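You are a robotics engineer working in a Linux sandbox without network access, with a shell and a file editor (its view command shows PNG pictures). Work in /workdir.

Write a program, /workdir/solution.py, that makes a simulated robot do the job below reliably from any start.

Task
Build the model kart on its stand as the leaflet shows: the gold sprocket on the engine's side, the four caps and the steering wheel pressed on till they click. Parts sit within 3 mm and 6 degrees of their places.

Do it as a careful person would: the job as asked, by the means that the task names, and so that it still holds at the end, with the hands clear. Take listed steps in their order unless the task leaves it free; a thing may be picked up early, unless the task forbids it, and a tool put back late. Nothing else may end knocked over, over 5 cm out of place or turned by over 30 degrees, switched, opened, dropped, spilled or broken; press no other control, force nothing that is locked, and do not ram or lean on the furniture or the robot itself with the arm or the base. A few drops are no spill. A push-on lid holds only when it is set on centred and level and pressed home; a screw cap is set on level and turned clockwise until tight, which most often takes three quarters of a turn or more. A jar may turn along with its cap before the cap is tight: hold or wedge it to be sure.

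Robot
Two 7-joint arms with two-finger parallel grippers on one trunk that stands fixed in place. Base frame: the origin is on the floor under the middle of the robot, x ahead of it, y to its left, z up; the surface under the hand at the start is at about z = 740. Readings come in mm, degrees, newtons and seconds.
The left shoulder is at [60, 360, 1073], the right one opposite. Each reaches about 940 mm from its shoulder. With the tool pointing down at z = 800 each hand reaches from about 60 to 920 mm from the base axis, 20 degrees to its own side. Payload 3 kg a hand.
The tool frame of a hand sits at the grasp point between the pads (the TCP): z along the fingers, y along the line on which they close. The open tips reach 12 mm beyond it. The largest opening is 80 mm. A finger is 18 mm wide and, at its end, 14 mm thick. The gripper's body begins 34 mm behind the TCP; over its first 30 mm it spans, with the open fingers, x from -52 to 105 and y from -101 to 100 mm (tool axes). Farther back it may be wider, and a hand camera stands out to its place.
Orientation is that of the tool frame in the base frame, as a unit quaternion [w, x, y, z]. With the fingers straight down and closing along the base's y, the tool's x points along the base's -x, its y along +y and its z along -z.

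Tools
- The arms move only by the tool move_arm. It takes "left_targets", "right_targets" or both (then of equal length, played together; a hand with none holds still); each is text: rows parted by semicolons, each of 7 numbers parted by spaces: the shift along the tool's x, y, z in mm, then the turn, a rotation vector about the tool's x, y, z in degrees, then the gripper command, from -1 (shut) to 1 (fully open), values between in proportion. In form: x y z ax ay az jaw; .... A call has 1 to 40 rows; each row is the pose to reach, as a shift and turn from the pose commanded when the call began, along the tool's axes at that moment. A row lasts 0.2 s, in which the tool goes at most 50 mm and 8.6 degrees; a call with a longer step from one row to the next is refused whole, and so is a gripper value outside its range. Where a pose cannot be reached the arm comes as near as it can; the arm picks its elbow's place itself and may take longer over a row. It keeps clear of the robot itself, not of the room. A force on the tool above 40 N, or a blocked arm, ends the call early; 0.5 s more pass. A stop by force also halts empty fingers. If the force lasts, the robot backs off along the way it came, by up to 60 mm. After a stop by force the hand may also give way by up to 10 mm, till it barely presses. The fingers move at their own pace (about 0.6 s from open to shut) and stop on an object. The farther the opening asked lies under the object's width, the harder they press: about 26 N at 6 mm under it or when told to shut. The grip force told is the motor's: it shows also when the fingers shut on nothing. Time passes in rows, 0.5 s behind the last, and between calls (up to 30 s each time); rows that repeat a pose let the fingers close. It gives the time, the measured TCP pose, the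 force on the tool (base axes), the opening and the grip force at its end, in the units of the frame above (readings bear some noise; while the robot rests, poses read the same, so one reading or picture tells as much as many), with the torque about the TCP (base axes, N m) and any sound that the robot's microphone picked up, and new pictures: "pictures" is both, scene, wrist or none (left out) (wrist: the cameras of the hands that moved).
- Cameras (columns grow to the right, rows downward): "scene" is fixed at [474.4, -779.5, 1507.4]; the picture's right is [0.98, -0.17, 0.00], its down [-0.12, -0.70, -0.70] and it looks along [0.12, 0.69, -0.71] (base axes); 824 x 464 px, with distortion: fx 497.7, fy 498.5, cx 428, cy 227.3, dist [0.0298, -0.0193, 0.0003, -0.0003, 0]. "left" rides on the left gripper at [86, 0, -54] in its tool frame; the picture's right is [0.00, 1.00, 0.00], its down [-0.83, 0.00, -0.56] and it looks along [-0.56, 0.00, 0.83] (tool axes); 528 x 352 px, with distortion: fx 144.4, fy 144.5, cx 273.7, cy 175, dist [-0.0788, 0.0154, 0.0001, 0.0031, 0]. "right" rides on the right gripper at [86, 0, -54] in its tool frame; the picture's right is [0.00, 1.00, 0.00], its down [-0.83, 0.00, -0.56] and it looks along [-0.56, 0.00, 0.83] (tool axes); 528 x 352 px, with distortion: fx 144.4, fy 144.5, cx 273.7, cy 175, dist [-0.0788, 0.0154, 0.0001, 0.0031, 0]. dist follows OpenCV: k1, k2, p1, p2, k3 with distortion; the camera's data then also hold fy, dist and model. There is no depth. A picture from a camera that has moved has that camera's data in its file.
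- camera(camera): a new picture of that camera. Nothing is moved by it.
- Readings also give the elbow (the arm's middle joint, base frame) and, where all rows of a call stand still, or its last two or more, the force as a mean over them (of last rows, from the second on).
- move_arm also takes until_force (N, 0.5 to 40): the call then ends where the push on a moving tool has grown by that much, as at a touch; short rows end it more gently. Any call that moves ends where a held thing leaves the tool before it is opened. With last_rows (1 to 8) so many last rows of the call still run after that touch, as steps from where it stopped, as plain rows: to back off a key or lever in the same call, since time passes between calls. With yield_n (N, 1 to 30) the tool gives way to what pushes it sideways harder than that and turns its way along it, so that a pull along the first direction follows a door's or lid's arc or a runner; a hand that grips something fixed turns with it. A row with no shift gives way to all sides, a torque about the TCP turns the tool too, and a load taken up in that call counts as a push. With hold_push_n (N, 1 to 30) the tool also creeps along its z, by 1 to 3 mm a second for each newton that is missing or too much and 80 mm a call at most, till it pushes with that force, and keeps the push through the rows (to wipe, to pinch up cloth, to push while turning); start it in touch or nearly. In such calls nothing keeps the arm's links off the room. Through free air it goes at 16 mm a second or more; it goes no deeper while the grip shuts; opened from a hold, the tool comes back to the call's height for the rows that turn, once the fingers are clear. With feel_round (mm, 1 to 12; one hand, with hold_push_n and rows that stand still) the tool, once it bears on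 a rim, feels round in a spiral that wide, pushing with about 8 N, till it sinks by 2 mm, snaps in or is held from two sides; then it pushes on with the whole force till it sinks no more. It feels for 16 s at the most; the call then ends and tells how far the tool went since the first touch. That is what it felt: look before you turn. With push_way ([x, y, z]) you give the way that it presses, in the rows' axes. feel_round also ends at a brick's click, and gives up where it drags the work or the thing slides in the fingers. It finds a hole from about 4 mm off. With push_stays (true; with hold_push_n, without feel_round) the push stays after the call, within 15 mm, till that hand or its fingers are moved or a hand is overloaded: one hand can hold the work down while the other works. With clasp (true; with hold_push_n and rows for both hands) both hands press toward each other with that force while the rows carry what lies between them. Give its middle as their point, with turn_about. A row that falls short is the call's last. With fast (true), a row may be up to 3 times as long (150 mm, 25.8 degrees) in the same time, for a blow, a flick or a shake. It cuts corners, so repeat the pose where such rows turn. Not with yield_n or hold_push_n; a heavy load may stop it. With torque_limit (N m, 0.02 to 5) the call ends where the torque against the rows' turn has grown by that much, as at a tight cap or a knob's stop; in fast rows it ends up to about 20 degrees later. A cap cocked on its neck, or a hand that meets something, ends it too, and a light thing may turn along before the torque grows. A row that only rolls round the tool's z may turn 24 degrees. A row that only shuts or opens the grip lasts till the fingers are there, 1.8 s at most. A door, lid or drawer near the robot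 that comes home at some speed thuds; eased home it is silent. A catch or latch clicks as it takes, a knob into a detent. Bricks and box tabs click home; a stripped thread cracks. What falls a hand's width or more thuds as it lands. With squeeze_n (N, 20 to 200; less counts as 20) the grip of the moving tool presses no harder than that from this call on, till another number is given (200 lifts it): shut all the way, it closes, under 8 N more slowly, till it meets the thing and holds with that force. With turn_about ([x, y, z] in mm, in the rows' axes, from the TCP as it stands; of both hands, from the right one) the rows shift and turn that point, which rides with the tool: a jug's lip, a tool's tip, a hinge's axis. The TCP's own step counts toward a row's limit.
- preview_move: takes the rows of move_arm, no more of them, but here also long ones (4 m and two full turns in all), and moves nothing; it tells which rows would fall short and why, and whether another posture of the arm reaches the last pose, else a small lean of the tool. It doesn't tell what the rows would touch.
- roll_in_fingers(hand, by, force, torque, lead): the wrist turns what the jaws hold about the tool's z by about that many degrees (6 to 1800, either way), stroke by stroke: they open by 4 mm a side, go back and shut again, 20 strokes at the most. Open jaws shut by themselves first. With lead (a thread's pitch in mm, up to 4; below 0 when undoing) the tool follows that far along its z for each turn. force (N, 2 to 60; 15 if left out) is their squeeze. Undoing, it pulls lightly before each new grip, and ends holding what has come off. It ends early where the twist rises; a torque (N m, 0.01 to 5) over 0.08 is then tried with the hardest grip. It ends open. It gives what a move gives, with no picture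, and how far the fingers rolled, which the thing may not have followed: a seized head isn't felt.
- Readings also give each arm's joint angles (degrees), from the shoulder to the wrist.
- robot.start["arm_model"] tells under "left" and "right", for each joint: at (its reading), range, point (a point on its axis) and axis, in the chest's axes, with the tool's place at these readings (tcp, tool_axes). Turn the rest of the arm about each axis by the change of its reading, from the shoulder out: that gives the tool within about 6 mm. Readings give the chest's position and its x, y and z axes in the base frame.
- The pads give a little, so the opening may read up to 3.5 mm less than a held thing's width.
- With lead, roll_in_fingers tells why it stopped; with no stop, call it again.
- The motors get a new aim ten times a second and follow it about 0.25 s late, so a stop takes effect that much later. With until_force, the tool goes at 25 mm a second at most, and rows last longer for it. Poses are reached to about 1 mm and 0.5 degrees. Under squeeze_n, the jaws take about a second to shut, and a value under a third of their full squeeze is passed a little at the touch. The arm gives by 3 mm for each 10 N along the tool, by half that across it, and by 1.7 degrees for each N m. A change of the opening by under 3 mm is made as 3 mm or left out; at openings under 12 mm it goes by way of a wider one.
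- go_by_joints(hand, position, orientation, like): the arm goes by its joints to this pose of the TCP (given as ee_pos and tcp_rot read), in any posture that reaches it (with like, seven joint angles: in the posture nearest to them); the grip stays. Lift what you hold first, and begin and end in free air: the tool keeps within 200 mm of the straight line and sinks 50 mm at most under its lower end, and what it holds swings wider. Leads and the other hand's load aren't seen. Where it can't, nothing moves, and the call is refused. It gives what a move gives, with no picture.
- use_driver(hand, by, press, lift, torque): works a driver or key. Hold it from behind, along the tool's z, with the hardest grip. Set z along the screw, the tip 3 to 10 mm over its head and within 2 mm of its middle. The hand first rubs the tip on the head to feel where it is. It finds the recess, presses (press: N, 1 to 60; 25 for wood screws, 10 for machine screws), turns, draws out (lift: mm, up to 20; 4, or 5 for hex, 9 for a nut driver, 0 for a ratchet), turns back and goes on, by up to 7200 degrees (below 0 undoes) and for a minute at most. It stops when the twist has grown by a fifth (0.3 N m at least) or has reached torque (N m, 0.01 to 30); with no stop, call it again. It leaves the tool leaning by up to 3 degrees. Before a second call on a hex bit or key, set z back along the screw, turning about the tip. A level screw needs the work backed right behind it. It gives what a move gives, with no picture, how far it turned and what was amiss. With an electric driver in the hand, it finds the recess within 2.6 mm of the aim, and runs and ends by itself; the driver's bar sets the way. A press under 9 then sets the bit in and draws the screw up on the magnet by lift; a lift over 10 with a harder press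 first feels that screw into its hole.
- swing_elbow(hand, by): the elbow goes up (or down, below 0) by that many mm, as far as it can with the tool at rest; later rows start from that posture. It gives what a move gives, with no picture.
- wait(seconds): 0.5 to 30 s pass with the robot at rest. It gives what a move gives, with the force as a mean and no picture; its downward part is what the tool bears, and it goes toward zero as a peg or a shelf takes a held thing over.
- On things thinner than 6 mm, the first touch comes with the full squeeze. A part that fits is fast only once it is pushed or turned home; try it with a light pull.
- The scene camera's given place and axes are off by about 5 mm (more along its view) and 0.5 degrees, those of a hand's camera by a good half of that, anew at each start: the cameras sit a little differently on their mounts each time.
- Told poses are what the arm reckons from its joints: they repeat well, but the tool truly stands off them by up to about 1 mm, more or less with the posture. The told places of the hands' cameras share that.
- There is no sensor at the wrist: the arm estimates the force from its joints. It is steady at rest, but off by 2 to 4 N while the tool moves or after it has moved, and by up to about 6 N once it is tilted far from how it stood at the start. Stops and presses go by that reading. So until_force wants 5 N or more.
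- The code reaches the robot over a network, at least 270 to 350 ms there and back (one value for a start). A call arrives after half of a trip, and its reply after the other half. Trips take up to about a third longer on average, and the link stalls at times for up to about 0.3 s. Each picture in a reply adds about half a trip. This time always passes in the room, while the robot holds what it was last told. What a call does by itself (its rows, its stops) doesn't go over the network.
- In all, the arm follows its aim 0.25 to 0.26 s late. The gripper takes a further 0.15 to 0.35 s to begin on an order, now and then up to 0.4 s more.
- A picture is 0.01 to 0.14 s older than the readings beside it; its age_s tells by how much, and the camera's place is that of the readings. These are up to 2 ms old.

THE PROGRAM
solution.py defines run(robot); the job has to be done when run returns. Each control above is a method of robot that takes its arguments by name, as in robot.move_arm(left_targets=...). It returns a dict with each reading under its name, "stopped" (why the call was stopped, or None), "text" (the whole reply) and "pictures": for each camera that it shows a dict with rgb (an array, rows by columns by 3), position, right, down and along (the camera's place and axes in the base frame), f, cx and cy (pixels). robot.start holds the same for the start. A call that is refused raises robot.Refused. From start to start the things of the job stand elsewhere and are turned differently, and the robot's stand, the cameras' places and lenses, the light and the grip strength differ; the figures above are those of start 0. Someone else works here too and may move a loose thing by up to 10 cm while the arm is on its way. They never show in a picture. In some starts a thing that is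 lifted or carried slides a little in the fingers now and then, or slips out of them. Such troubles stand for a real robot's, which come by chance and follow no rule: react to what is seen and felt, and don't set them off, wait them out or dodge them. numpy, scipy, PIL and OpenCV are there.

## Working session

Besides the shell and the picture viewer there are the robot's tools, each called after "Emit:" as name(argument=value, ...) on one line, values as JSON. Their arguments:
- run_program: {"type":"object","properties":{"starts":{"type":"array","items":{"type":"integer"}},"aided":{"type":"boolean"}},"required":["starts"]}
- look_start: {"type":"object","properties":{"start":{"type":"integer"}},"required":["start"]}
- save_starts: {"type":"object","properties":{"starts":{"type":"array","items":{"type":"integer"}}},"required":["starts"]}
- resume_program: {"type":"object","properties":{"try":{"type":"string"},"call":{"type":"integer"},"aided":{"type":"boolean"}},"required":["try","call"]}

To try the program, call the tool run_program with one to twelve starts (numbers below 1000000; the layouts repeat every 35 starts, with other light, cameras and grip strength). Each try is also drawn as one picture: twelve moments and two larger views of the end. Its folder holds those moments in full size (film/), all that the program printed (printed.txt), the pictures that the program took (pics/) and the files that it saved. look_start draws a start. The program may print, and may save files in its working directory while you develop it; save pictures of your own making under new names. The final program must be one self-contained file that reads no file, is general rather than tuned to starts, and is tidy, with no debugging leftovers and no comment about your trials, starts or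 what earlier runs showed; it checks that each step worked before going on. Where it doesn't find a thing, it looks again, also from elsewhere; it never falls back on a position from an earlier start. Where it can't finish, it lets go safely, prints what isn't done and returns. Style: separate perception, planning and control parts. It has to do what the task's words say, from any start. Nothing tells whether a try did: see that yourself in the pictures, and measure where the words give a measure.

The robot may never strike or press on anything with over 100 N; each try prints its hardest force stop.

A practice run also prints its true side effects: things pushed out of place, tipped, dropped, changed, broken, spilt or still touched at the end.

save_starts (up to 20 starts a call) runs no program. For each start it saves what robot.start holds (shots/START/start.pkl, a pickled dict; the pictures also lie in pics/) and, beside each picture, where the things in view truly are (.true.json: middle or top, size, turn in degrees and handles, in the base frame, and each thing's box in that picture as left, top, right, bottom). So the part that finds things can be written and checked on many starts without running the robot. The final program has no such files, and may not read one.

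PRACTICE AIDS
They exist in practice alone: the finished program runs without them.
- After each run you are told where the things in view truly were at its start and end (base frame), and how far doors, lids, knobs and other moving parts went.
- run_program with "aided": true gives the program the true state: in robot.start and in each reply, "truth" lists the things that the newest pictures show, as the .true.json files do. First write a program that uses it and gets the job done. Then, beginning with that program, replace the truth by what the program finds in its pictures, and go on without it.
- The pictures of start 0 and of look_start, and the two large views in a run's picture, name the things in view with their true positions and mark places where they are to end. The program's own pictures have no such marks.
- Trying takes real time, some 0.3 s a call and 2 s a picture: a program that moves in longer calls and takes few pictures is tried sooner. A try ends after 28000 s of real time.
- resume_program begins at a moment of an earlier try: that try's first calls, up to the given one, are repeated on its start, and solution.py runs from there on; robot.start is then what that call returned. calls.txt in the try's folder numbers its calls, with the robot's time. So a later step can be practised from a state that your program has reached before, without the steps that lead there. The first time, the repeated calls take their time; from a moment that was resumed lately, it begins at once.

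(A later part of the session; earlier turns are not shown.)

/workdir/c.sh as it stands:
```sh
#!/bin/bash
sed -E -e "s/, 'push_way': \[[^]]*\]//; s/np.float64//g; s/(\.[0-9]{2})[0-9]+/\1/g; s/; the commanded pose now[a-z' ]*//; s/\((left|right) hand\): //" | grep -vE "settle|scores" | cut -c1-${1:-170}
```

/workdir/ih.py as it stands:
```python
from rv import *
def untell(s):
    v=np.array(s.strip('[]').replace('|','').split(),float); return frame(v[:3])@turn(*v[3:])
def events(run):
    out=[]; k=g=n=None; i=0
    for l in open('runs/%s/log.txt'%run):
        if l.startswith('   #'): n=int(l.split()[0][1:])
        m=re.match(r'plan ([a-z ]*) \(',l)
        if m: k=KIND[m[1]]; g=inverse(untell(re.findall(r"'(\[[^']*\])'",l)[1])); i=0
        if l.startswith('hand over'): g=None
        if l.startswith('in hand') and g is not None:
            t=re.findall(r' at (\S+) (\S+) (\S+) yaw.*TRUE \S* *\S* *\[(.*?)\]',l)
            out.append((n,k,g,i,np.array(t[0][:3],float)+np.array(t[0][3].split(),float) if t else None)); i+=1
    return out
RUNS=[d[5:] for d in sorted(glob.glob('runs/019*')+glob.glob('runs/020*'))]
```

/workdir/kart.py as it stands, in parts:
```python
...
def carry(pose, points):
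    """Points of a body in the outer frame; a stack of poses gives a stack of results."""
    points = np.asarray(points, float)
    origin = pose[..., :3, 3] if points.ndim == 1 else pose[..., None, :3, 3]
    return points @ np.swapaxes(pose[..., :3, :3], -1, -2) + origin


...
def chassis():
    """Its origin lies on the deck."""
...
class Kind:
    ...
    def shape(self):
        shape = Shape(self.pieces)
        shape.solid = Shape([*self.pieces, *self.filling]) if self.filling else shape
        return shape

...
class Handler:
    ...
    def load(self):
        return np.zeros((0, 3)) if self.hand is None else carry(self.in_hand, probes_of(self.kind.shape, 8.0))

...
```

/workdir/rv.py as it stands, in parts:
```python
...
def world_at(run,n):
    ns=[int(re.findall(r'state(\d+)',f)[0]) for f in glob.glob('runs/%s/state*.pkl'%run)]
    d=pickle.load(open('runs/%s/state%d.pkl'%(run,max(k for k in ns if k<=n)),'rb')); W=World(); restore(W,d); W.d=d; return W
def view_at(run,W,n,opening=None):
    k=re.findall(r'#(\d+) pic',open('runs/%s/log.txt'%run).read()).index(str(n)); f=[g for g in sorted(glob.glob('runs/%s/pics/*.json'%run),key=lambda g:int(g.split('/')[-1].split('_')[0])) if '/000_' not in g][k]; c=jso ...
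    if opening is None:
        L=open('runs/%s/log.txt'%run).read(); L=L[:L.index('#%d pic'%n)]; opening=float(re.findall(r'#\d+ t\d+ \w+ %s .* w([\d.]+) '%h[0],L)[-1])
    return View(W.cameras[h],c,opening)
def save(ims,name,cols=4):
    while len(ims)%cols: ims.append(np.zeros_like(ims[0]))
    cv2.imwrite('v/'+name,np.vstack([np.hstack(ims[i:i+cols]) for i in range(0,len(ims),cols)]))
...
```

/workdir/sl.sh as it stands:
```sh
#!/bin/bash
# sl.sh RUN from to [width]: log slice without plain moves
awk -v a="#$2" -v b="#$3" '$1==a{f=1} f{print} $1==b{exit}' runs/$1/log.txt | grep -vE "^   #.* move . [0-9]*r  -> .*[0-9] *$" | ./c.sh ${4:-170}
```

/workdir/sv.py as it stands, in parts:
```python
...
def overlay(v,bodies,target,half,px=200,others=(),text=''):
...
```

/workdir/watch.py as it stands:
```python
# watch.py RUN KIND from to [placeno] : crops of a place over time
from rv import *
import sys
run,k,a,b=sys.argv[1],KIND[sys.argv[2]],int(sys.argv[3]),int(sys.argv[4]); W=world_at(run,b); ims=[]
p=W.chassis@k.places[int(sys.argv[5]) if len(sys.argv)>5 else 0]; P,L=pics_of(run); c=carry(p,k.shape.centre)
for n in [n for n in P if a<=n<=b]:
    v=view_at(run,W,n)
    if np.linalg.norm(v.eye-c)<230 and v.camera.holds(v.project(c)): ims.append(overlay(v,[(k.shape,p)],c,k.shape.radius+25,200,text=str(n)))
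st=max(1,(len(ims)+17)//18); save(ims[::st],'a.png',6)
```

```bash
cd /workdir; export OMP_NUM_THREADS=1 OPENBLAS_NUM_THREADS=1; cat > ih2.py <<'E'
import pickle,numpy as np,collections
R=pickle.load(open('v/ih0.pkl','rb'))+pickle.load(open('v/ih1.pkl','rb'))
def judge(r,w):
    s=r[:,0]*w[0]+r[:,1]*w[1]+r[:,8]*w[2]; far=(np.hypot(r[:,2],r[:,3])>2.5)|(np.abs(r[:,4])>6)
    a=s[~far].max() if (~far).any() else -1; b=s[far].max() if far.any() else -1
    return b-a,a,r[np.argmax(np.where(far,s,-9))]
for w in ((1,.7,0),(1,0,.7),(1,.35,.35),(1,.5,.5),(1,0,1.2),(1,0,0)):
    A=np.array([judge(x[5],w)[0] for x in R]); B=np.array([judge(x[7],w)[0] for x in R]); big=np.array([np.hypot(*x[6][:2])>4.5 for x in R])
    print(w,len(A),[( t,int((A>t).sum()),int((B[big]<t).sum())) for t in (0,.05,.1,.15,.2)],big.sum())
w=(1,.35,.35)
for x in R:
    d,a,r=judge(x[5],w)
    if d>0.03 or a<0.35: print(x[0][4:],x[1],x[2],x[3],'gain %.2f near %.2f'%(d,a),r[2:5].round(1),'true-prior',None if x[4] is None else (x[4]-x[8]).round(1),'true-alt',None if x[4] is None else (x[4]-r[5:8]).round(1))
print('missed')
for x in R:
    d,a,r=judge(x[7],w)
    if d<0.08 and np.hypot(*x[6][:2])>4.5: print(x[0][4:],x[1],x[2],x[3],'gain %.2f near %.2f'%(d,a),x[6].round(1),r[2:5].round(1))
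E
python ih2.py
```

```text
(1, 0.7, 0) 554 [(0, 94, 4), (0.05, 38, 12), (0.1, 22, 19), (0.15, 13, 28), (0.2, 9, 44)] 530
(1, 0, 0.7) 554 [(0, 174, 3), (0.05, 113, 6), (0.1, 78, 9), (0.15, 55, 17), (0.2, 30, 26)] 530
(1, 0.35, 0.35) 554 [(0, 136, 3), (0.05, 76, 7), (0.1, 40, 12), (0.15, 19, 21), (0.2, 12, 31)] 530
(1, 0.5, 0.5) 554 [(0, 164, 4), (0.05, 98, 5), (0.1, 66, 9), (0.15, 37, 15), (0.2, 23, 22)] 530
(1, 0, 1.2) 554 [(0, 232, 1), (0.05, 174, 3), (0.1, 123, 6), (0.15, 98, 9), (0.2, 74, 14)] 530
(1, 0, 0) 554 [(0, 56, 5), (0.05, 21, 23), (0.1, 13, 48), (0.15, 7, 73), (0.2, 5, 125)] 530
start35 112 axle cap 0 gain 0.66 near 0.58 [2.  1.7 1. ] true-prior [-0.6  0.   1.5] true-alt [ 1.   1.1 -0.1]
start35 115 axle cap 1 gain 0.72 near 0.52 [2.1 1.9 1.1] true-prior [0.7 1.  1.7] true-alt [-1.2  1.1 -0.1]
start35 135 front wheel 0 gain 0.10 near 1.15 [ 1.3 -0.2  8.3] true-prior [ 0.   1.2 -0.1] true-alt [-0.4  1.6 -0.3]
start35 176 kingpin cap 1 gain 0.03 near 1.14 [  0.1  -0.7 -12.3] true-prior [0.4 0.7 0.8] true-alt [1.8 0.8 1.4]
start35 244 radiator 0 gain 0.08 near 0.90 [-2.4  2.7 -1.5] true-prior [-0.6 -0.3 -0.8] true-alt [ 0.3 -2.5 -3.6]
start35 357 silencer 0 gain 0.12 near 0.60 [ 5.7 -4.3 -3.1] true-prior [-0.2  0.4  0.7] true-alt [-0.2  6.7  5. ]
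start35 374 silencer 0 gain 0.11 near 0.53 [ 11.9 -11.3  -4.4] true-prior [-0.7 -0.1  0.1] true-alt [-10.   -9.2  11.3]
start35 465 number panel 1 gain 0.09 near 0.37 [ 5.6  2.  -5.9] true-prior [-0.1  1.2  0.1] true-alt [ 0.1 -4.4 -1.8]
start35 486 rear bumper 1 gain 0.06 near 1.27 [-12.   -0.3   1. ] true-prior [-0.5  0.3  1.1] true-alt [-12.5   0.4   0.5]
start38 140 axle cap 1 gain 0.10 near 0.95 [ 3.7 -2.3 -5.6] true-prior None true-alt None
start38 180 front wheel 1 gain 0.07 near 1.02 [ -0.7   0.1 -14.4] true-prior [-0.9 -1.1  0.5] true-alt [-1.  -1.8  0.9]
start38 262 radiator 1 gain 0.09 near 0.37 [  3.8   3.6 -12.5] true-prior [ 0.6 -0.9 -1. ] true-alt [-3.2 -1.1 -4.6]
start38 442 number panel 0 gain 0.09 near 1.01 [ 1.9  2.3 -3.6] true-prior [ 0.1 -1.8  1.6] true-alt [-1.3 -0.7 -0.7]
start38 445 number panel 1 gain 0.24 near 0.45 [  3.6   2.5 -13.8] true-prior [-0.9 -0.2  1.8] true-alt [-0.9 -3.8 -0.7]
start39 149 front wheel 1 gain 0.16 near 0.82 [ 1.8 -3.3 10.2] true-prior [-1.2  0.9  1.6] true-alt [-2.2  1.   2.5]
start39 165 kingpin cap 0 gain 0.06 near 1.15 [  0.3  -0.9 -13.2] true-prior [-0.9  0.2  1.6] true-alt [-2.5 -0.3  2.3]
start39 190 kingpin cap 1 gain 0.08 near 1.07 [ 0.3 -1.1 -7.3] true-prior None true-alt None
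start39 340 silencer 1 gain 0.12 near 0.51 [11.7 -6.2 -4.3] true-prior [-0.1  0.   0.1] true-alt [-12.7   0.3   6.2]
start39 415 number panel 0 gain 0.04 near 1.13 [-0.7  3.6  2.5] true-prior [-1.1 -0.7  1.3] true-alt [-1.1 -1.6 -2.4]
start39 418 number panel 1 gain 0.21 near 0.34 [1.6 2.6 0.3] true-prior [-0.7  0.7  1.1] true-alt [-0.8 -0.8 -1.5]
start39 459 side pod 1 gain 0.05 near 0.59 [10.   1.4  1. ] true-prior [-0.9  0.6  0.4] true-alt [-0.7 -9.1 -0.4]
start44 136 axle cap 0 gain 0.05 near 1.32 [ 3.5 -2.  -5.3] true-prior None true-alt None
start44 156 front wheel 0 gain 0.03 near 1.04 [ 1.7 -0.6 12.4] true-prior [ 0.6 -0.2  1.6] true-alt [ 0.9 -0.8  1.6]
start44 175 front wheel 0 gain 0.07 near 1.01 [-0.5 -0.2  7. ] true-prior [0.8 0.5 1.4] true-alt [ 0.8 -0.6  1.3]
start44 178 front wheel 1 gain 0.08 near 1.07 [-0.3 -0.4  7.6] true-prior [ 1.  -1.6  1.6] true-alt [ 1.1 -0.6  1.6]
start44 259 radiator 1 gain 0.10 near 0.47 [ -0.1   3.3 -11.3] true-prior [ 1.4 -0.8 -1.2] true-alt [ 1.5 -0.9 -4.5]
start44 331 silencer 1 gain 0.08 near 0.52 [11.9 -7.8 -4.8] true-prior [-0.7  0.7  1.2] true-alt [-13.6   1.1   8.9]
start44 352 steering column 1 gain 0.13 near 0.47 [ 0.2 -4.6  1. ] true-prior [ 1.4  5.  -6.3] true-alt [ 1.5  4.8 -1.6]
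start44 421 steering wheel 1 gain 0.07 near 0.81 [-1.7  1.9  0.2] true-prior None true-alt None
start50 83 axle cap 0 gain 0.09 near 1.00 [-0.4  2.1 15. ] true-prior None true-alt None
start50 125 front wheel 0 gain 0.05 near 0.99 [ 2.  -0.3 16.1] true-prior [-0.8  0.1 -0.7] true-alt [-1.1  0.8 -1.3]
start50 128 front wheel 1 gain 0.11 near 1.05 [ 3.2 -0.9 16.9] true-prior [-1.   1.  -0.5] true-alt [-1.  -0.8 -0.5]
start50 190 kingpin cap 1 gain 0.05 near 0.94 [  0.2  -0.7 -19.1] true-prior [-1.7  1.4  1.1] true-alt [-3.7  2.   1.6]
start50 274 radiator 1 gain 0.19 near 0.15 [  5.8   3.4 -19.7] true-prior [ 2.  -1.2 -2.2] true-alt [-3.8 -0.5 -5.6]
start50 337 silencer 1 gain 0.20 near 0.41 [12.  -7.5 -5.1] true-prior [ 0.9 -1.  -0.3] true-alt [-12.1  -0.7   7.2]
start50 381 steering wheel 1 gain 0.05 near 0.81 [-1.8  3.6  2.3] true-prior None true-alt None
start50 419 number panel 0 gain 0.05 near 0.92 [ 0.1  2.8 -4.6] true-prior [-1.9  0.7  0.2] true-alt [-1.8  0.7 -2.6]
start50 422 number panel 1 gain 0.12 near 0.43 [ 5.3  1.7 -7.2] true-prior [-1.7  0.7 -0.4] true-alt [-1.5 -4.6 -2.2]
start50 445 rear bumper 1 gain 0.12 near 1.04 [ 4.  -3.9 -3.7] true-prior [ 2.1 -0.6 -0.1] true-alt [-2.  -0.2  0.6]
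start56 81 axle cap 0 gain 0.12 near 0.87 [11.8 -6.4 19.8] true-prior None true-alt None
start56 312 silencer 1 gain 0.07 near 0.58 [12.  -7.9 -4. ] true-prior [0.4 0.8 0.3] true-alt [13.3  0.8  8.1]
start56 353 steering wheel 1 gain 0.07 near 0.86 [-1.1  2.9  1.3] true-prior None true-alt None
start56 390 number panel 0 gain 0.20 near 1.01 [0.4 2.7 3.5] true-prior [-0.   0.6  0.5] true-alt [-0.   0.5 -2.7]
start56 434 side pod 1 gain 0.03 near 0.56 [ 3.9 -0.3  0.6] true-prior [ 0.5  0.6 -1.4] true-alt [ 0.3 -3.2 -0.7]
start69 66 rear axle 0 gain 0.02 near 0.29 [ 0.3 -8.4  4.8] true-prior [1.2 0.1 1.7] true-alt [ 0.9  0.2 10. ]
start69 69 rear axle 1 gain 0.04 near 0.30 [  3.8 -16.6   1. ] true-prior [ 0.6 -0.5  0.9] true-alt [-3.1 -0.5 17.5]
start69 176 kingpin cap 1 gain 0.06 near 0.96 [ -3.9   0.8 -18.1] true-prior None true-alt None
start69 243 seat 1 gain 0.14 near 0.89 [-2.2  2.7  1. ] true-prior [ 0.7 -0.6  1.6] true-alt [ 1.2 -2.6 -1.5]
start69 263 radiator 1 gain 0.14 near 0.15 [  1.9   3.9 -18.3] true-prior [ 1.7 -0.5 -1.5] true-alt [-0.1  0.  -5.4]
start69 304 fuel tank 0 gain 0.65 near 0.10 [  0.1 -13.8  -6. ] true-prior [ -1.1  -0.7 -12.1] true-alt [-1.2 -0.8  1.7]
start69 307 fuel tank 1 gain 0.16 near -0.16 [ -2.   -2.1 -11.9] true-prior [ -1.   -0.7 -13. ] true-alt [ -1.    1.3 -10.9]
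start69 328 silencer 0 gain 0.09 near 0.47 [  7.8  -8.6 -11.4] true-prior [ 0.5 -0.3 -0.1] true-alt [6.1 8.2 8.3]
start69 331 silencer 1 gain 0.11 near 0.38 [10.1 -7.5 -7.2] true-prior [0.1 0.  0.9] true-alt [11.7  0.3  8.3]
start69 419 number panel 1 gain 0.12 near 0.39 [ 0.9  2.4 -8. ] true-prior [-0.6  0.3  0.1] true-alt [-0.6 -0.6 -2.3]
start37 245 radiator 1 gain 0.06 near 0.18 [ 5.8  3.1 12.2] true-prior [-1.1 -1.1 -2.9] true-alt [-6.9 -1.1 -6. ]
start42 208 kingpin cap 0 gain 0.10 near 0.87 [12.  -8.  11.7] true-prior [ 0.7 -0.8 -0. ] true-alt [10.2 -6.   7.9]
start42 253 radiator 1 gain 0.15 near 0.11 [  1.9   2.1 -17.1] true-prior [ 0.5  1.1 -1.9] true-alt [-1.4  1.1 -4. ]
start42 341 silencer 0 gain 0.04 near 0.75 [ 7.7 -3.9 -2.7] true-prior [0.  1.7 2.1] true-alt [-6.6 -3.1  6. ]
start42 344 silencer 1 gain 0.09 near 0.53 [12.  -6.2 -5.7] true-prior [1.  1.4 0.9] true-alt [-12.2   1.3   7.1]
start40 130 front wheel 1 gain 0.05 near 1.05 [ 1.9 -0.4 15.2] true-prior [-0.5  0.8  1.2] true-alt [-0.5  0.1  0.8]
start40 165 kingpin cap 0 gain 0.04 near 1.17 [  0.2  -1.2 -12.8] true-prior [0.4 0.3 1. ] true-alt [-1.1  0.4  2.1]
start40 168 kingpin cap 1 gain 0.09 near 0.94 [  0.1  -1.2 -12.4] true-prior [-1.   0.9  0.8] true-alt [0.4 0.9 1.8]
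start40 230 radiator 1 gain 0.13 near 0.45 [  3.9   2.3 -18.2] true-prior [-0.1 -0.4 -1. ] true-alt [-3.9 -0.4 -4.1]
start40 419 number panel 1 gain 0.10 near 0.59 [ 5.9  1.9 -7.3] true-prior [-0.6  1.2  1.6] true-alt [-0.5 -4.8 -0.3]
start45 104 axle cap 0 gain 0.07 near 1.37 [ 1.6 -1.1 -8. ] true-prior [-1.2 -0.9 -0.2] true-alt [-3.   0.5  1.1]
start45 191 kingpin cap 0 gain 0.18 near 0.80 [10.1 -5.8 11.7] true-prior None true-alt None
start45 259 radiator 0 gain 0.11 near 1.29 [-1.5  1.4 -6.7] true-prior [-0.4  2.4  0. ] true-alt [-0.6  2.   0.1]
start45 275 radiator 0 gain 0.70 near 0.28 [ -0.6 -25.4   1.1] true-prior None true-alt None
start45 278 radiator 1 gain 0.06 near 0.31 [-2.   4.2 -0.2] true-prior None true-alt None
start45 437 engine 0 gain 0.10 near 0.61 [ 1.9 -1.8 -7.8] true-prior [-0.6  1.5 -2.2] true-alt [ 3.7 -0.8 -2. ]
start45 628 silencer 1 gain 0.07 near 0.60 [ 7.9 -5.5 -4. ] true-prior [-1.8 -1.4 -1.2] true-alt [-10.6  -1.1   4.2]
start45 703 number panel 0 gain 0.70 near 0.39 [ -1.3 -12.3  -3.9] true-prior [ -3.   -0.9 -13.2] true-alt [-2.  -0.1 -0.9]
start45 706 number panel 1 gain 0.27 near 0.10 [ -2.2  -7.9 -16.6] true-prior [-0.2 -7.3 -3. ] true-alt [-0.3 -9.4  5. ]
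start45 1007 engine 0 gain 0.08 near 0.97 [-0.5 -3.6 -9. ] true-prior [-1.2 -0.8  1.4] true-alt [-1.  -2.1  4.2]
start45 1031 engine 1 gain 0.10 near 0.36 [ 1.9 -2.  -4.6] true-prior [-0.9 -1.3 -3.9] true-alt [-4.6 -1.7 -1.9]
start45 1056 nose cone 0 gain 0.17 near 1.09 [-2.1  1.5  0.3] true-prior [-1.9 -0.2  0.9] true-alt [ 0.1  0.5 -0.8]
start45 1111 radiator 0 gain 0.13 near 0.43 [ -0.1   3.9 -18.5] true-prior [-1.6 -1.2 -1.2] true-alt [-4.7 -1.1 -5. ]
start45 1114 radiator 1 gain 0.23 near 0.25 [ -1.9   4.4 -11.3] true-prior [-0.8 -0.9 -0.7] true-alt [-0.8 -1.  -5.5]
start53 147 front wheel 1 gain 0.08 near 0.89 [ 0.4 -1.9  6.8] true-prior [ 1.5 -1.6  1.7] true-alt [ 1.4 -1.6  2. ]
start53 248 radiator 1 gain 0.10 near 0.10 [  5.9   3.8 -19. ] true-prior [ 2.   1.3 -0.5] true-alt [-3.8  1.7 -4.3]
start53 317 silencer 0 gain 0.11 near 0.55 [11.7 -6.5 -4.2] true-prior [0.1 1.2 1.2] true-alt [-12.4   0.    7.7]
start53 320 silencer 1 gain 0.15 near 0.54 [11.8 -6.8 -4.7] true-prior [0.8 1.  1.2] true-alt [-12.1   1.    8. ]
start53 402 number panel 1 gain 0.04 near 0.74 [1.7 2.1 0.5] true-prior [ 0.3 -1.7  1.3] true-alt [ 0.3 -3.3 -0.8]
start57 122 axle cap 0 gain 0.08 near 1.07 [ 2.  -2.3 -5.8] true-prior [-0.6 -0.6 -0.8] true-alt [ 1.6 -1.9  1.4]
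start57 145 front wheel 0 gain 0.03 near 1.04 [ 1.1 -0.5 10.5] true-prior [-1.   0.8 -0.2] true-alt [-1.2  0.8 -0.2]
start57 148 front wheel 1 gain 0.09 near 0.98 [ 1.6 -0.6 16.7] true-prior [-0.1  0.3 -0.3] true-alt [-0.2 -0.  -0.6]
start57 412 silencer 1 gain 0.03 near 0.51 [12.1 -8.1 -6.7] true-prior [-0.4 -1.4 -0.5] true-alt [13.1 -2.1  7.5]
start57 429 steering column 0 gain 0.30 near 0.55 [ 7.9 -9.2 11.7] true-prior [ 2.7 -0.8 -6.8] true-alt [-4.1  3.1  2.4]
start57 432 steering column 1 gain 0.11 near 0.54 [ 1.7 -4.2 11.1] true-prior [ 0.   3.2 -6.2] true-alt [-0.   1.5 -2.1]
start57 458 steering wheel 1 gain 0.05 near 0.48 [ 8.1 -6.2  4.2] true-prior None true-alt None
start57 616 number panel 1 gain 0.24 near 0.43 [-0.5  4.  -6.8] true-prior [0.2 0.5 0.1] true-alt [ 0.   1.  -3.9]
missed
start39 232 seat 1 gain -0.11 near 0.77 [-1.9  5.8  1.6] [ 0.5 -3.8 -0.5]
start39 312 fuel tank 1 gain 0.01 near 0.18 [ 0.2 15.4  1.2] [-5.9  4.1 18.4]
start39 379 steering wheel 1 gain 0.00 near 0.77 [-0.6  5.1  1.5] [ 0.2 -3.9 -1.8]
start44 349 steering column 0 gain -0.06 near 0.98 [-3.9  4.6 -4.2] [ 8.5 -9.7 15.3]
start50 274 radiator 1 gain 0.05 near 0.19 [ 4.1 15.5  4.3] [ 8.  -0.  12.1]
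start42 253 radiator 1 gain 0.07 near 0.19 [ 0.3 13.8  0.7] [  2.    4.2 -18.1]
start40 329 steering column 1 gain 0.07 near 0.76 [-1.1  6.  -5.6] [-0.4 -4.5  1.2]
start45 1111 radiator 0 gain 0.02 near 0.55 [-3.9  3.9 -2.3] [  4.    2.  -17.8]
start53 248 radiator 1 gain 0.05 near 0.23 [ 0.3  8.1 -1.4] [ 0.1  0.1 11.8]
start57 412 silencer 1 gain -0.01 near 0.40 [ 0.8 24.4  2.3] [-4.   3.5  0.7]
```

```bash
cd /workdir; export OMP_NUM_THREADS=1 OPENBLAS_NUM_THREADS=1; cat > ih3.py <<'E'
from ih import *
ims=[]
for run,ns in (('020_start50',(271,274,334,337,419,422)),('020_start69',(260,263,304,307,66,69)),('020_start57',(429,432,613,616)),('020_start44',(349,352))):
    W=world_at(run,9999); E={e[0]:e for e in events(run)}
    for n in ns:
        if n not in E: print(run,n,[m for m in E if abs(m-n)<9]); continue
        _,k,g,i,T=E[n]; v=view_at(run,W,n); p=v.tool@g; ims.append(overlay(v,[(k.shape,p)],carry(p,k.shape.centre),min(70,k.shape.radius+15),220,text='%s %d'%(run[-2:],n)))
save(ims,'a.png',6)
E
python ih3.py
```

```text
(no output)
```

View /workdir/v/a.png

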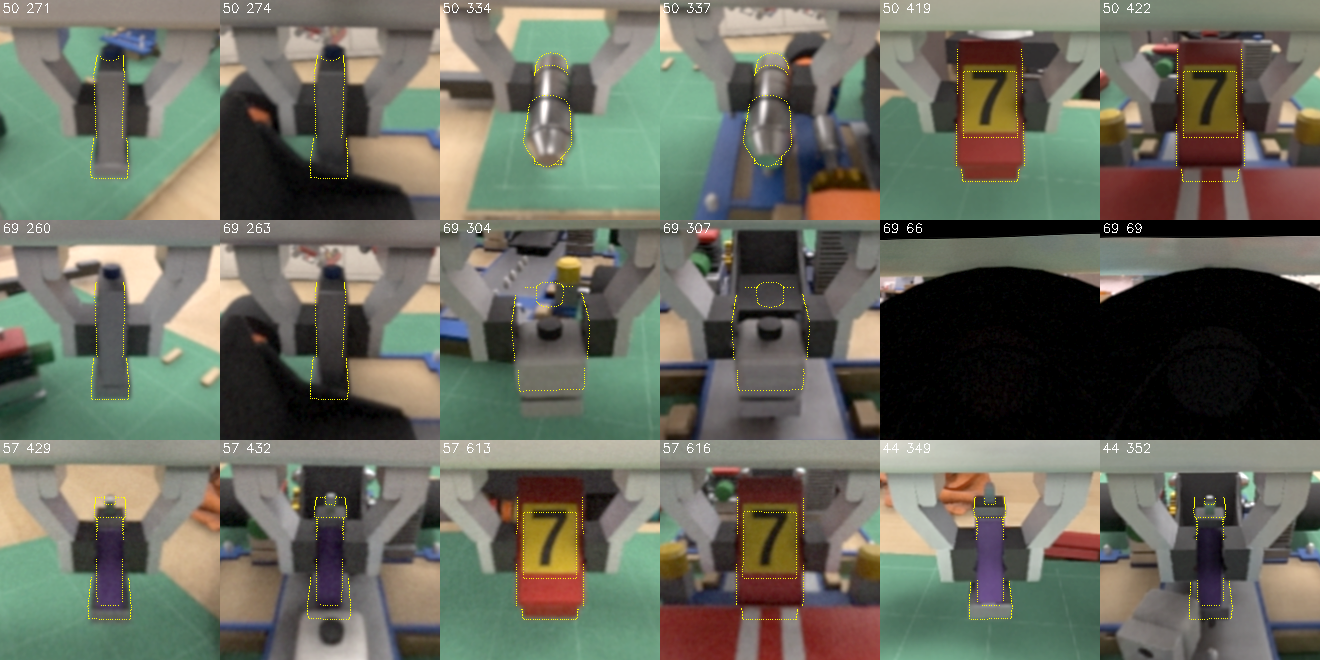

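```bash
cd /workdir; export OMP_NUM_THREADS=1 OPENBLAS_NUM_THREADS=1; cat > dn.py <<'E'
from ih import *
import collections,sys
D=collections.defaultdict(list)
for run in RUNS:
    W=world_at(run,9999); k=None; seq=[]
    def flush():
        if seq: D[k.name].append(run[-2:]+':'+'>'.join('%.1f/%.1f'%s for s in (seq if len(seq)<3 else [seq[0],seq[-1]]))+('(%d)'%len(seq) if len(seq)>2 else ''))
        seq.clear()
    for l in open('runs/%s/log.txt'%run):
        m=re.match(r'   #\d+ t\d+ move . .*?-> \[(.*?)\]',l)
        if m: z=float(m[1].split(',')[2])
        m=re.match(r"plan ([a-z ]*) \('(\w+)",l)
        if m: flush(); k=KIND[m[1]]; pk,g=map(untell,re.findall(r"'(\[[^']*\])'",l)); conf=None
        if l.startswith('confirm'): dz=(float(re.findall(r' at \S+ \S+ (\S+) yaw',l)[0])-ez)
        if l.startswith('examine') and ' at ' in l.replace("'",' '): ez=float(re.findall(r'at \S+ \S+ (\S+) yaw',l)[0])
        if l.startswith('grip '): off=z-pk[2,3]-dz
        if l.startswith('down'): seq.append((float(l.strip()[6:-1].split()[-1]),z-off-(W.chassis@k.places[0]@g)[2,3]))
    flush()
for k in D: print(k,' '.join(D[k]))
E
python dn.py
```

```text
rear axle 35:-0.1/-0.8 37:-0.2/1.2 38:-0.0/-0.5 42:-0.1/-2.2 39:0.4/0.3 40:-0.3/7.5 44:0.0/6.8 45:0.1/7.5 50:0.2/-0.8 53:-0.0/-0.2 56:0.1/5.6 57:-0.4/-0.3 69:-2.3/5.7
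axle cap 35:1.7/0.3 35:5.9/3.4>2.6/0.0 37:1.3/2.3 37:1.4/2.0 38:1.9/0.8 38:1.5/0.9 38:2.8/2.7 42:1.5/-0.6 42:1.3/0.5 39:0.8/0.9 39:1.4/1.8 40:2.1/1.3 40:1.4/3.4 44:1.6/1.0 44:1.5/1.1 45:1.5/2.1 45:0.3/2.3 50:1.6/0.6 50:1.0/0.4 53:1.4/-0.3 53:1.7/0.2 56:1.6/-0.0 56:1.4/0.1 57:1.3/1.2 57:1.7/3.9 69:1.0/0.2 69:0.9/0.7
front wheel 35:0.4/2.2 35:-0.2/1.8 37:0.0/1.2 37:0.7/18.1 38:0.8/0.6 38:0.5/0.6 42:-0.0/17.4 42:0.3/0.4 39:-0.2/16.2 39:-0.4/-0.3 40:-0.6/1.0 40:0.0/16.9 44:0.6/0.5 44:0.7/1.0 45:0.1/0.5 45:12.5/12.4>1.2/1.0 50:-0.1/1.6 50:-0.2/18.9 53:-0.1/17.2 53:0.2/-0.1 56:0.5/0.7 56:0.5/6.9 57:0.1/1.5 57:19.5/22.1>2.6/4.3(3) 57:18.9/19.2>19.1/17.9(6) 57:0.8/20.5 69:11.4/12.2>-0.0/0.8 69:2.1/4.4
kingpin cap 35:1.4/2.6 35:1.6/2.8 37:1.7/1.7 37:1.4/1.4 38:2.3/1.3 38:1.5/1.4 42:1.8/2.2 42:2.1/2.1 39:1.7/0.7 39:1.2/0.9 40:5.9/7.3>-1.1/0.3 40:1.6/1.5 44:2.1/1.9 44:1.5/1.0 45:2.3/1.7 45:1.9/1.2 50:1.6/2.0 50:1.5/2.0 53:2.1/1.1 53:2.2/1.6 56:1.9/2.0 56:1.6/1.5 57:1.2/2.6 57:4.4/4.5>1.6/1.7 69:1.6/1.1 69:1.3/1.6
seat 35:3.3/1.6 37:0.7/2.2 38:0.8/0.7 42:1.8/-0.6 39:1.1/1.7 40:1.1/1.2 44:1.3/1.0 45:1.8/2.4 50:1.1/0.9 53:1.1/0.6 56:2.2/1.4 57:3.1/1.3 69:0.4/0.0
radiator 35:6.7/6.2>1.4/1.0(5) 37:1.1/2.2 38:2.1/0.9 42:0.9/-0.7 39:1.0/0.4 40:1.1/1.0 44:1.0/0.6 45:36.3/37.1>12.6/30.3(7) 45:1.6/1.4 45:10.2/8.5>1.1/-1.0(5) 50:1.5/1.1 53:1.2/0.4 56:1.3/-0.2 57:0.7/1.5 69:1.1/0.6
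engine 35:8.5/7.9>3.1/3.3(9) 37:6.3/7.2>2.9/3.2(7) 38:8.0/7.7>3.1/2.3(6) 42:7.2/5.4>3.2/0.9(3) 39:1.0/2.2 40:1.3/1.1 44:1.5/1.2 45:58.9/60.5>13.4/15.5(8) 45:14.3/14.8>8.1/8.0(7) 45:7.6/7.8>7.4/7.0(6) 45:8.4/10.2>0.6/2.4 50:1.1/0.8 53:1.3/0.9 56:0.9/-0.3 57:1.1/1.3 69:1.0/0.5
fuel tank 35:-0.3/1.0 37:0.2/1.0 38:0.1/0.4 38:-0.3/0.1 42:0.0/0.4 42:0.2/-1.2 39:-0.0/0.2 40:-0.1/0.5 44:0.1/-0.2 45:0.1/0.3 50:-0.6/0.3 53:0.2/-1.2 56:-0.5/0.1 57:-0.5/0.5 69:0.4/13.5
silencer 35:1.0/0.2 37:1.0/0.9 38:1.7/0.5 42:1.1/-1.3 39:1.0/1.2 40:1.7/1.1 44:1.0/0.3 45:0.6/1.2 50:0.8/0.2 53:0.8/-0.2 56:1.8/-0.0 57:0.9/0.4 69:0.4/0.3
steering column 35:1.2/1.8 37:2.5/2.2 38:2.4/1.0 42:1.2/1.0 39:1.5/0.4 40:0.4/0.9 44:10.6/15.0>5.4/10.3(9) 44:0.6/0.3 45:1.7/1.3 50:1.6/1.2 53:1.5/0.5 56:0.4/0.4 57:2.7/8.5 69:2.4/1.6
steering wheel 35:4.5/5.6>1.1/2.2 37:2.9/3.0 38:2.3/2.0 42:2.5/2.5 39:2.0/1.8 40:2.0/2.0 44:2.3/2.3 45:2.0/2.5 50:1.8/2.4 53:1.8/1.1 56:2.1/2.4 57:-3.8/-2.3 69:3.5/2.3
nose cone 35:0.5/2.1 37:0.4/1.2 38:-0.1/0.4 42:-0.1/0.9 39:0.2/-0.4 40:-0.1/1.0 44:0.9/0.8 45:-0.1/1.0 45:-0.3/0.5 50:0.4/1.3 53:0.4/-0.8 56:0.7/0.7 57:0.6/2.1 69:0.4/0.3
number panel 35:2.9/2.3 37:0.6/1.2 38:3.1/0.9 42:3.3/1.2>3.0/0.9 39:2.8/-0.3 40:2.4/0.8 44:3.1/0.8 45:16.2/24.9>4.6/13.0(8) 45:21.4/20.4>6.9/4.2(8) 45:8.9/9.6>1.6/2.2 50:3.7/2.0 53:2.9/-0.9 56:3.5/0.9 57:2.9/1.3 69:2.8/0.5
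rear bumper 35:0.4/-0.4 37:0.8/2.5 38:0.7/0.7 42:0.6/-1.2 39:0.5/1.5 40:1.0/1.4 44:1.0/0.8 45:0.6/2.1 50:0.5/0.9 53:-0.2/-0.5 56:0.7/-0.0 57:0.5/1.5 69:1.1/-0.3
side pod 35:0.7/0.3 35:1.9/0.9 35:2.0/2.0 35:1.9/2.1 37:1.0/2.7 37:1.4/2.1 38:1.0/1.2 38:1.5/0.2 42:1.1/0.9 42:0.7/-1.2 39:1.1/0.2 39:0.9/0.0 40:1.5/1.2 40:1.5/2.0 44:0.9/0.4 44:1.7/1.1 45:1.0/2.3 45:2.1/1.7 50:1.9/1.3 50:2.3/1.3 53:1.2/0.1 56:1.5/0.9 56:0.6/-0.5 57:1.6/2.1 57:9.2/9.5>3.3/3.2 69:0.7/0.7 69:1.9/0.1
```

```bash
cd /workdir; export OMP_NUM_THREADS=1 OPENBLAS_NUM_THREADS=1; ./sl.sh 020_start57 165 250 165 | grep -vE "^   #.* pic |^reach|^chassis|^confirm|TOUCH|until_force" | head -40; python watch.py 020_start57 "front wheel" 172 250 1
```

```text
grip 18.7 19.50
in hand [-0.1 -0.1 0.1 | 0.5 -0.8 -0.2] 0.81 at 769.3 -130.6 808.2 yaw 69 tilt 86 TRUE wheel [-0.3 -0.4 -0.2] yaw 73.0 tilt 1
in hand [-0.1 0.0 0.0 | 0.1 0.9 -0.2] 1.2 at 583.7 1.8 804.1 yaw 90 tilt 1 TRUE wheel [ 0.3  1.2 -0.1] yaw 92.0 tilt 86
aim [-1.6 0.2 23.8 | 0.3 0.5 0.3]
down [ 0.3  0.3 19.5]
   #178 t384 move r 3r {'hold_push_n': 8, 'feel_round': 4} -> [573.1, 29.2, 810.8] F[-4.8, -1.8, 7.6] w18.9  {'the right tool went since the first touch': [-0.5, 4.3
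down [-3.2 -0.6 13.1]
   #180 t404 move r 3r {'hold_push_n': 8, 'feel_round': 4} -> [576.1, 31.8, 807.1] F[-2.9, 6.8, 10.0] w18.9  {'the right tool went since the first touch': [3.2, 2.5,
down [-9.3  2.2  2.6]
inspect front wheel 1 [0.1 0.1 -0.5 | -0.2 0.9 -0.1] -0.14 False at 583.7 3.6 779.7 yaw 90 tilt 1 TRUE wheel [-1.7 19.4 -4.7] yaw -134.0 tilt 135
inspect front wheel 2 [-0.0 -0.0 20.6 | -0.8 0.9 0.2] 0.17 False at 583.8 3.4 800.7 yaw 90 tilt 1
examine front wheel (0.71, array([36.6, 21.5]), 'at 582.5 25.2 771.3 yaw 70 tilt 11 TRUE wheel [-0.5 -2.2  3.7] yaw -134.0 tilt 135')
examine front wheel (0.87, array([ 3.7, 63.1]), 'at 582.3 24.1 774.9 yaw 103 tilt 62 TRUE wheel [-0.3 -1.1  0.1] yaw -134.0 tilt 135')
plan front wheel ('right', True, False, 4.8, 41.20, 63.20, 52.20, '[572.8 24.5 789.6 | -85.4 125.4 -26.6]', '[12.4 13.6 19.4 | 0.0 -135.0 -0.0]')
grip 40.3 41.20
in hand [0.3 -0.1 0.6 | 0.6 -0.8 -0.8] 0.92 at 582.3 23.5 814.6 yaw 105 tilt 63 TRUE wheel [-1.3 -0.5 -0.6] yaw -134.0 tilt 134
in hand [0.8 0.0 -0.9 | 0.6 0.3 -0.0] 1.22 at 584.2 2.4 804.5 yaw 90 tilt 1 TRUE wheel [-0.2  0.6  0.5] yaw 104.0 tilt 88
aim [-1.0 -0.3 24.2 | -0.6 0.2 0.9]
down [-0.9 -0.1 18.9]
   #213 t486 move r 3r {'hold_push_n': 8, 'feel_round': 4} -> [584.9, 21.2, 810.1] F[-7.5, 0.9, 7.8] w40.3  {'the right tool went since the first touch': [0.1, 1.7, 
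down [-2.6  0.2 18.5]
in hand [0.5 0.1 -0.1 | -0.1 -1.2 -0.1] 1.19 at 583.0 2.0 802.8 yaw 90 tilt 2 TRUE wheel [-0.   0.   0.2] yaw 79.0 tilt 88
aim [-1.0 1.1 22.7 | 0.7 -1.5 0.1]
down [-0.7  0.3 19.3]
   #219 t512 move r 3r {'hold_push_n': 8, 'feel_round': 4} -> [585.1, 20.7, 809.3] F[-4.1, 0.7, 5.2] w40.3  {'the right tool went since the first touch': [0.3, 1.7, 
down [-2.7  0.9 19. ]
in hand [0.5 0.1 -0.2 | 0.1 -0.7 -0.1] 1.23 at 583.2 1.8 803.7 yaw 90 tilt 1 TRUE wheel [-0.2  0.2  0.3] yaw 93.0 tilt 87
aim [-1.1 0.6 23.7 | 0.3 -1.0 0.2]
down [-0.8  0.5 19.3]
   #226 t538 move r 3r {'hold_push_n': 8, 'feel_round': 4} -> [584.1, 18.3, 809.1] F[-2.1, -1.8, 7.4] w40.3  {'the right tool went since the first touch': [-0.9, -0.
down [-0.8  0.1 19.1]
examine front wheel (1.35, array([ 0.7, 76.8]), 'at 765.3 -66.9 768.3 yaw -88 tilt 76 TRUE wheel [-0.3  0.9 -0.3] yaw -91.0 tilt 82')
examine front wheel (1.31, array([0.2, 3.1]), 'at 765.4 -67.0 768.4 yaw -85 tilt 79 TRUE wheel [-0.4  1.  -0.4] yaw -91.0 tilt 82')
plan front wheel ('left', True, False, 3.4, 41.20, 55.20, 52.20, '[765.6 -57.7 772.6 | 108.9 107.6 -34.8]', '[-2.4 13.6 -2.9 | 0.0 45.0 0.0]')
grip 40.7 41.20
in hand [0.4 0.1 -0.1 | -0.6 1.7 -0.0] 0.97 at 766.1 -66.8 808.4 yaw 89 tilt 102 TRUE wheel [-0.1 -0.2 -0.4] yaw -92.0 tilt 82
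```

View /workdir/v/a.png

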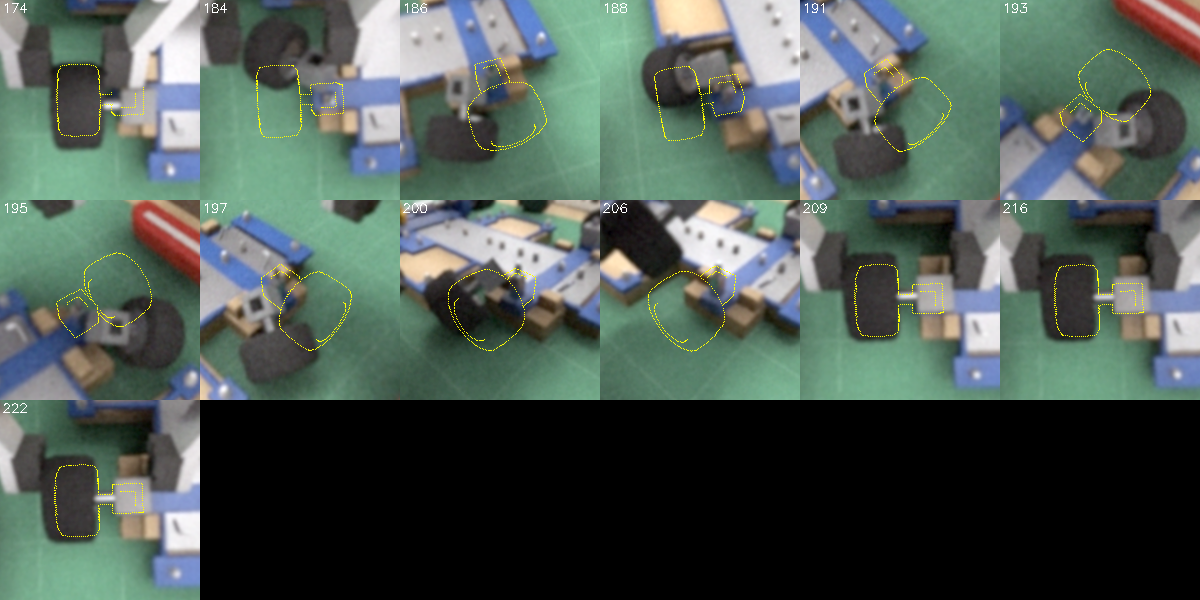

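```bash
cd /workdir; tail -22 runs/020_start53/log.txt | ./c.sh 200; cat src/60_reach.py; grep -n "def front_wheel" -A14 src/20_kit.py
```

```text
confirm [-1.0 0.1 0.1 | -0.2 0.9 0.1] 0.89 [-0.2 0.1 -0.2 | 0.0 0.1 0.1] 0.89 at 509.5 -180.8 760.7 yaw -90 tilt 0 TRUE e pod [ 0.5 -1.2  0.3] yaw -90.0 tilt 0
   #483 t940 move r 8r {'until_force': 7.0} -> [510.1, -173.6, 778.8] F[-1.5, 0.5, 0.6] w40.1  
reach True [0.1 0.2 0.0 | 0.2 -0.2 0.2]
   #484 t942 move r 1r  -> [510.0, -173.3, 778.8] F[-1.5, -0.4, 0.5] w25.9  
grip 25.9 26.50
   #485 t944 move r 6r {'until_force': 14.0} -> [509.7, -173.4, 793.9] F[-2.3, 0.6, 1.1] w25.9  
   #486 t945 move r 2r  -> [509.1, -173.9, 819.1] F[-2.3, 0.6, 0.1] w25.9  
   #487 pic r
in hand [0.2 0.1 0.5 | 0.3 0.6 0.1] 1.43 at 509.1 -180.6 800.5 yaw -90 tilt 1 TRUE e pod [-0.1 -1.4  1.5] yaw -90.0 tilt 0
   #488 t948 move r 26r  -> [533.3, -116.4, 832.7] F[-0.9, 0.6, -0.2] w25.9  {'right hand out of reach, approached as far as the arm can': 'row 11 (row 11: joint 7 at its end (1 is at the shoulder); s
go failed right (102.88, 112.80) [-91.2 -36.8 128.3 133.2  91.2  18.6 118. ]
   #489 t949 move r 1r  -> [533.5, -117.0, 835.9] F[-0.6, 0.0, 0.8] w25.9  {'right hand out of reach, approached as far as the arm can': 'row 1 (row 1: joint 7 at its end (1 is at the shoulder); short
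   #490 t950 move r 40r  -> [533.3, -118.4, 836.7] F[-0.1, 0.9, 0.5] w25.9  {'right hand out of reach, approached as far as the arm can': 'row 1 (row 1: joint 7 at its end (1 is at the shoulder); shor
   #491 t956 move r 15r  -> [551.6, -219.4, 805.4] F[-2.7, -0.5, 0.5] w25.9  
   #492 t958 move r 7r {'until_force': 7.0} -> [549.9, -219.5, 784.3] F[-1.2, -0.4, -0.4] w25.9  
   #493 t960 move r 7r {'until_force': 7.0} -> [551.2, -219.9, 779.3] F[-0.5, 0.8, 1.8] w25.9  
   #494 t962 move r 1r  -> [551.2, -220.0, 777.9] F[-0.7, 0.3, 1.1] w37.0  
   #495 t963 move r 4r  -> [551.2, -219.9, 803.8] F[-2.2, 0.3, -0.4] w37.0  
   #496 t966 move r 11r  -> [430.3, -501.8, 1048.5] F[-0.7, 0.1, 0.2] w37.0  
END real 746 cpu 90
# ======================================================================================
# Planning: what an arm can reach
# ======================================================================================

HANDS = ("left", "right")
SIDE = {"left": 1, "right": -1}
DOWN = turn(y=180)
STRAIGHT_ELBOW = 30


class Kinematics:
    """The joints of one arm."""

    def __init__(self, start, hand):
        model = start["arm_model"][hand]
        chest = frame(start["chest position"], np.transpose(start["chest axes"]))
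        self.at = np.array(model["at"])
        self.low, self.high = np.transpose(model["range"])
        self.points = carry(chest, model["point"])
        self.axes = unit(model["axis"]) @ chest[:3, :3].T
        self.tool = chest @ frame(model["tcp"], Rotation.from_matrix(np.transpose(model["tool_axes"])).as_matrix())
        self.shoulder = self.points[0]
        self.wrist = carry(inverse(self.tool), self.points[5])
        self.span = np.linalg.norm(self.wrists(np.where(np.arange(7) == 3, STRAIGHT_ELBOW, self.at)[None]) - self.shoulder)

    def may_reach(self, goals):
        """Which tool poses aren't plainly too far away."""
        sights = goals[:, :3, 3] + self.wrist[2] * goals[:, :3, 2] - self.shoulder
        along = dot(sights, goals[:, :3, 2])
        aside = np.linalg.norm(np.cross(sights, goals[:, :3, 2]), axis=1) - np.linalg.norm(self.wrist[:2])
        return np.hypot(along, aside) < self.span

    def forward(self, joints):
        """Tool poses for rows of joint angles, and their change with each joint (per degree)."""
        poses = np.tile(np.eye(4), (len(joints), 1, 1))
        axes, points = [], []
        for k in range(7):
            axes.append(poses[:, :3, :3] @ self.axes[k])
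            points.append(poses[:, :3, :3] @ self.points[k] + poses[:, :3, 3])
            poses = poses @ turns_about(np.outer(joints[:, k] - self.at[k], self.axes[k]), self.points[k])
        poses = poses @ self.tool
        axes, levers = np.stack(axes, axis=2), poses[:, :3, 3, None] - np.stack(points, axis=2)
        return poses, np.concatenate([np.radians(np.cross(axes, levers, axis=1)), axes], axis=1)

    def solve(self, goals):
        """Joint angles with the elbow up for tool poses, and how awkward each is (infinite: out of reach)."""
        goals = np.asarray(goals)
        wrists = goals[:, :3, 3] - 200 * goals[:, :3, 2] - self.shoulder
        joints = np.tile([0.0, 20, 0, 110, 0, 50, -45], (len(goals), 1))
        joints[:, 0] = np.degrees(np.arctan2(wrists[:, 1], wrists[:, 0])) * self.axes[0, 2]
        poses, slopes = self.forward(joints)
        spin = np.transpose(poses[:, :3, :3], (0, 2, 1)) @ goals[:, :3, :3]
        twist = np.arctan2(spin[:, 1, 0] - spin[:, 0, 1], spin[:, 0, 0] + spin[:, 1, 1])
        joints[:, 6] += np.degrees(twist) * np.sign(dot(slopes[:, 3:, 6], poses[:, :3, 2]))
        scale, stiff = np.array([1, 1, 1, 5, 5, 5.0]), np.array([1, 1, 0.15, 1, 1, 1, 1])
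        for _ in range(24):
            joints = np.clip(joints, self.low + 5, self.high - 5)
            poses, slopes = self.forward(joints)
            askew = np.degrees(np.cross(poses[:, :3, :3], goals[:, :3, :3], axis=1).sum(2) / 2)
            miss = np.c_[goals[:, :3, 3] - poses[:, :3, 3], askew]
            slopes = slopes * scale[:, None] * stiff
            across = np.transpose(slopes, (0, 2, 1))
            step = (across @ np.linalg.solve(slopes @ across + 0.3 * np.eye(6), (miss * scale)[..., None]))[..., 0]
            joints = joints + step * stiff / np.maximum(1, np.abs(step).max(1, keepdims=True) / 20)
        slack = np.minimum(joints - self.low, self.high - joints)
        slack[:, 3] = np.minimum(slack[:, 3], 1.2 * (joints[:, 3] - STRAIGHT_ELBOW))
        awkward = (np.maximum(0, 1 - slack / 35) ** 2).sum(1) + (joints[:, 2] / 60) ** 2
        reached = (np.abs(poses - goals)[:, :3] @ [150, 150, 150, 1]).max(1) < 2
        reached &= slack.min(1) > 3
        return joints, np.where(reached, awkward, np.inf)

    def wrists(self, joints):
        """Where the middle of the wrist is for rows of joint angles."""
        poses = np.tile(np.eye(4), (len(joints), 1, 1))
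        for k in range(4):
            poses = poses @ turns_about(np.outer(joints[:, k] - self.at[k], self.axes[k]), self.points[k])
        return carry(poses, self.points[5])


25:def front_wheel():
26-    tyre = [(14.5, 15), (16.3, 17.5), (21, 18), (28, 18), (32.7, 17.3), (34, 15)]
27-    return [box(GREY, 7, 7, (0, 14)),
28-            box(STEEL, 3.4, 3.4, (-0.1, 14.1)),
29-            rod(STEEL, "y", [(7, 2.6), (15, 2.6)], (0, 0, 7), sides=12),
30-            rod(BLACK, "y", tyre, (0, 0, 7), sides=32),
31-            rod(STEEL, "y", [(14.3, 11), (34.2, 11)], (0, 0, 7))]
32-
33-
34-def kingpin_cap():
35-    return [rod(YELLOW, "z", [(0, 7.6), (10.4, 7.6), (12.3, 5.5)])]
36-
37-
38-def seat():
39-    return [box(BLACK, 21.8, 14.9, (0, 7.6)),
```

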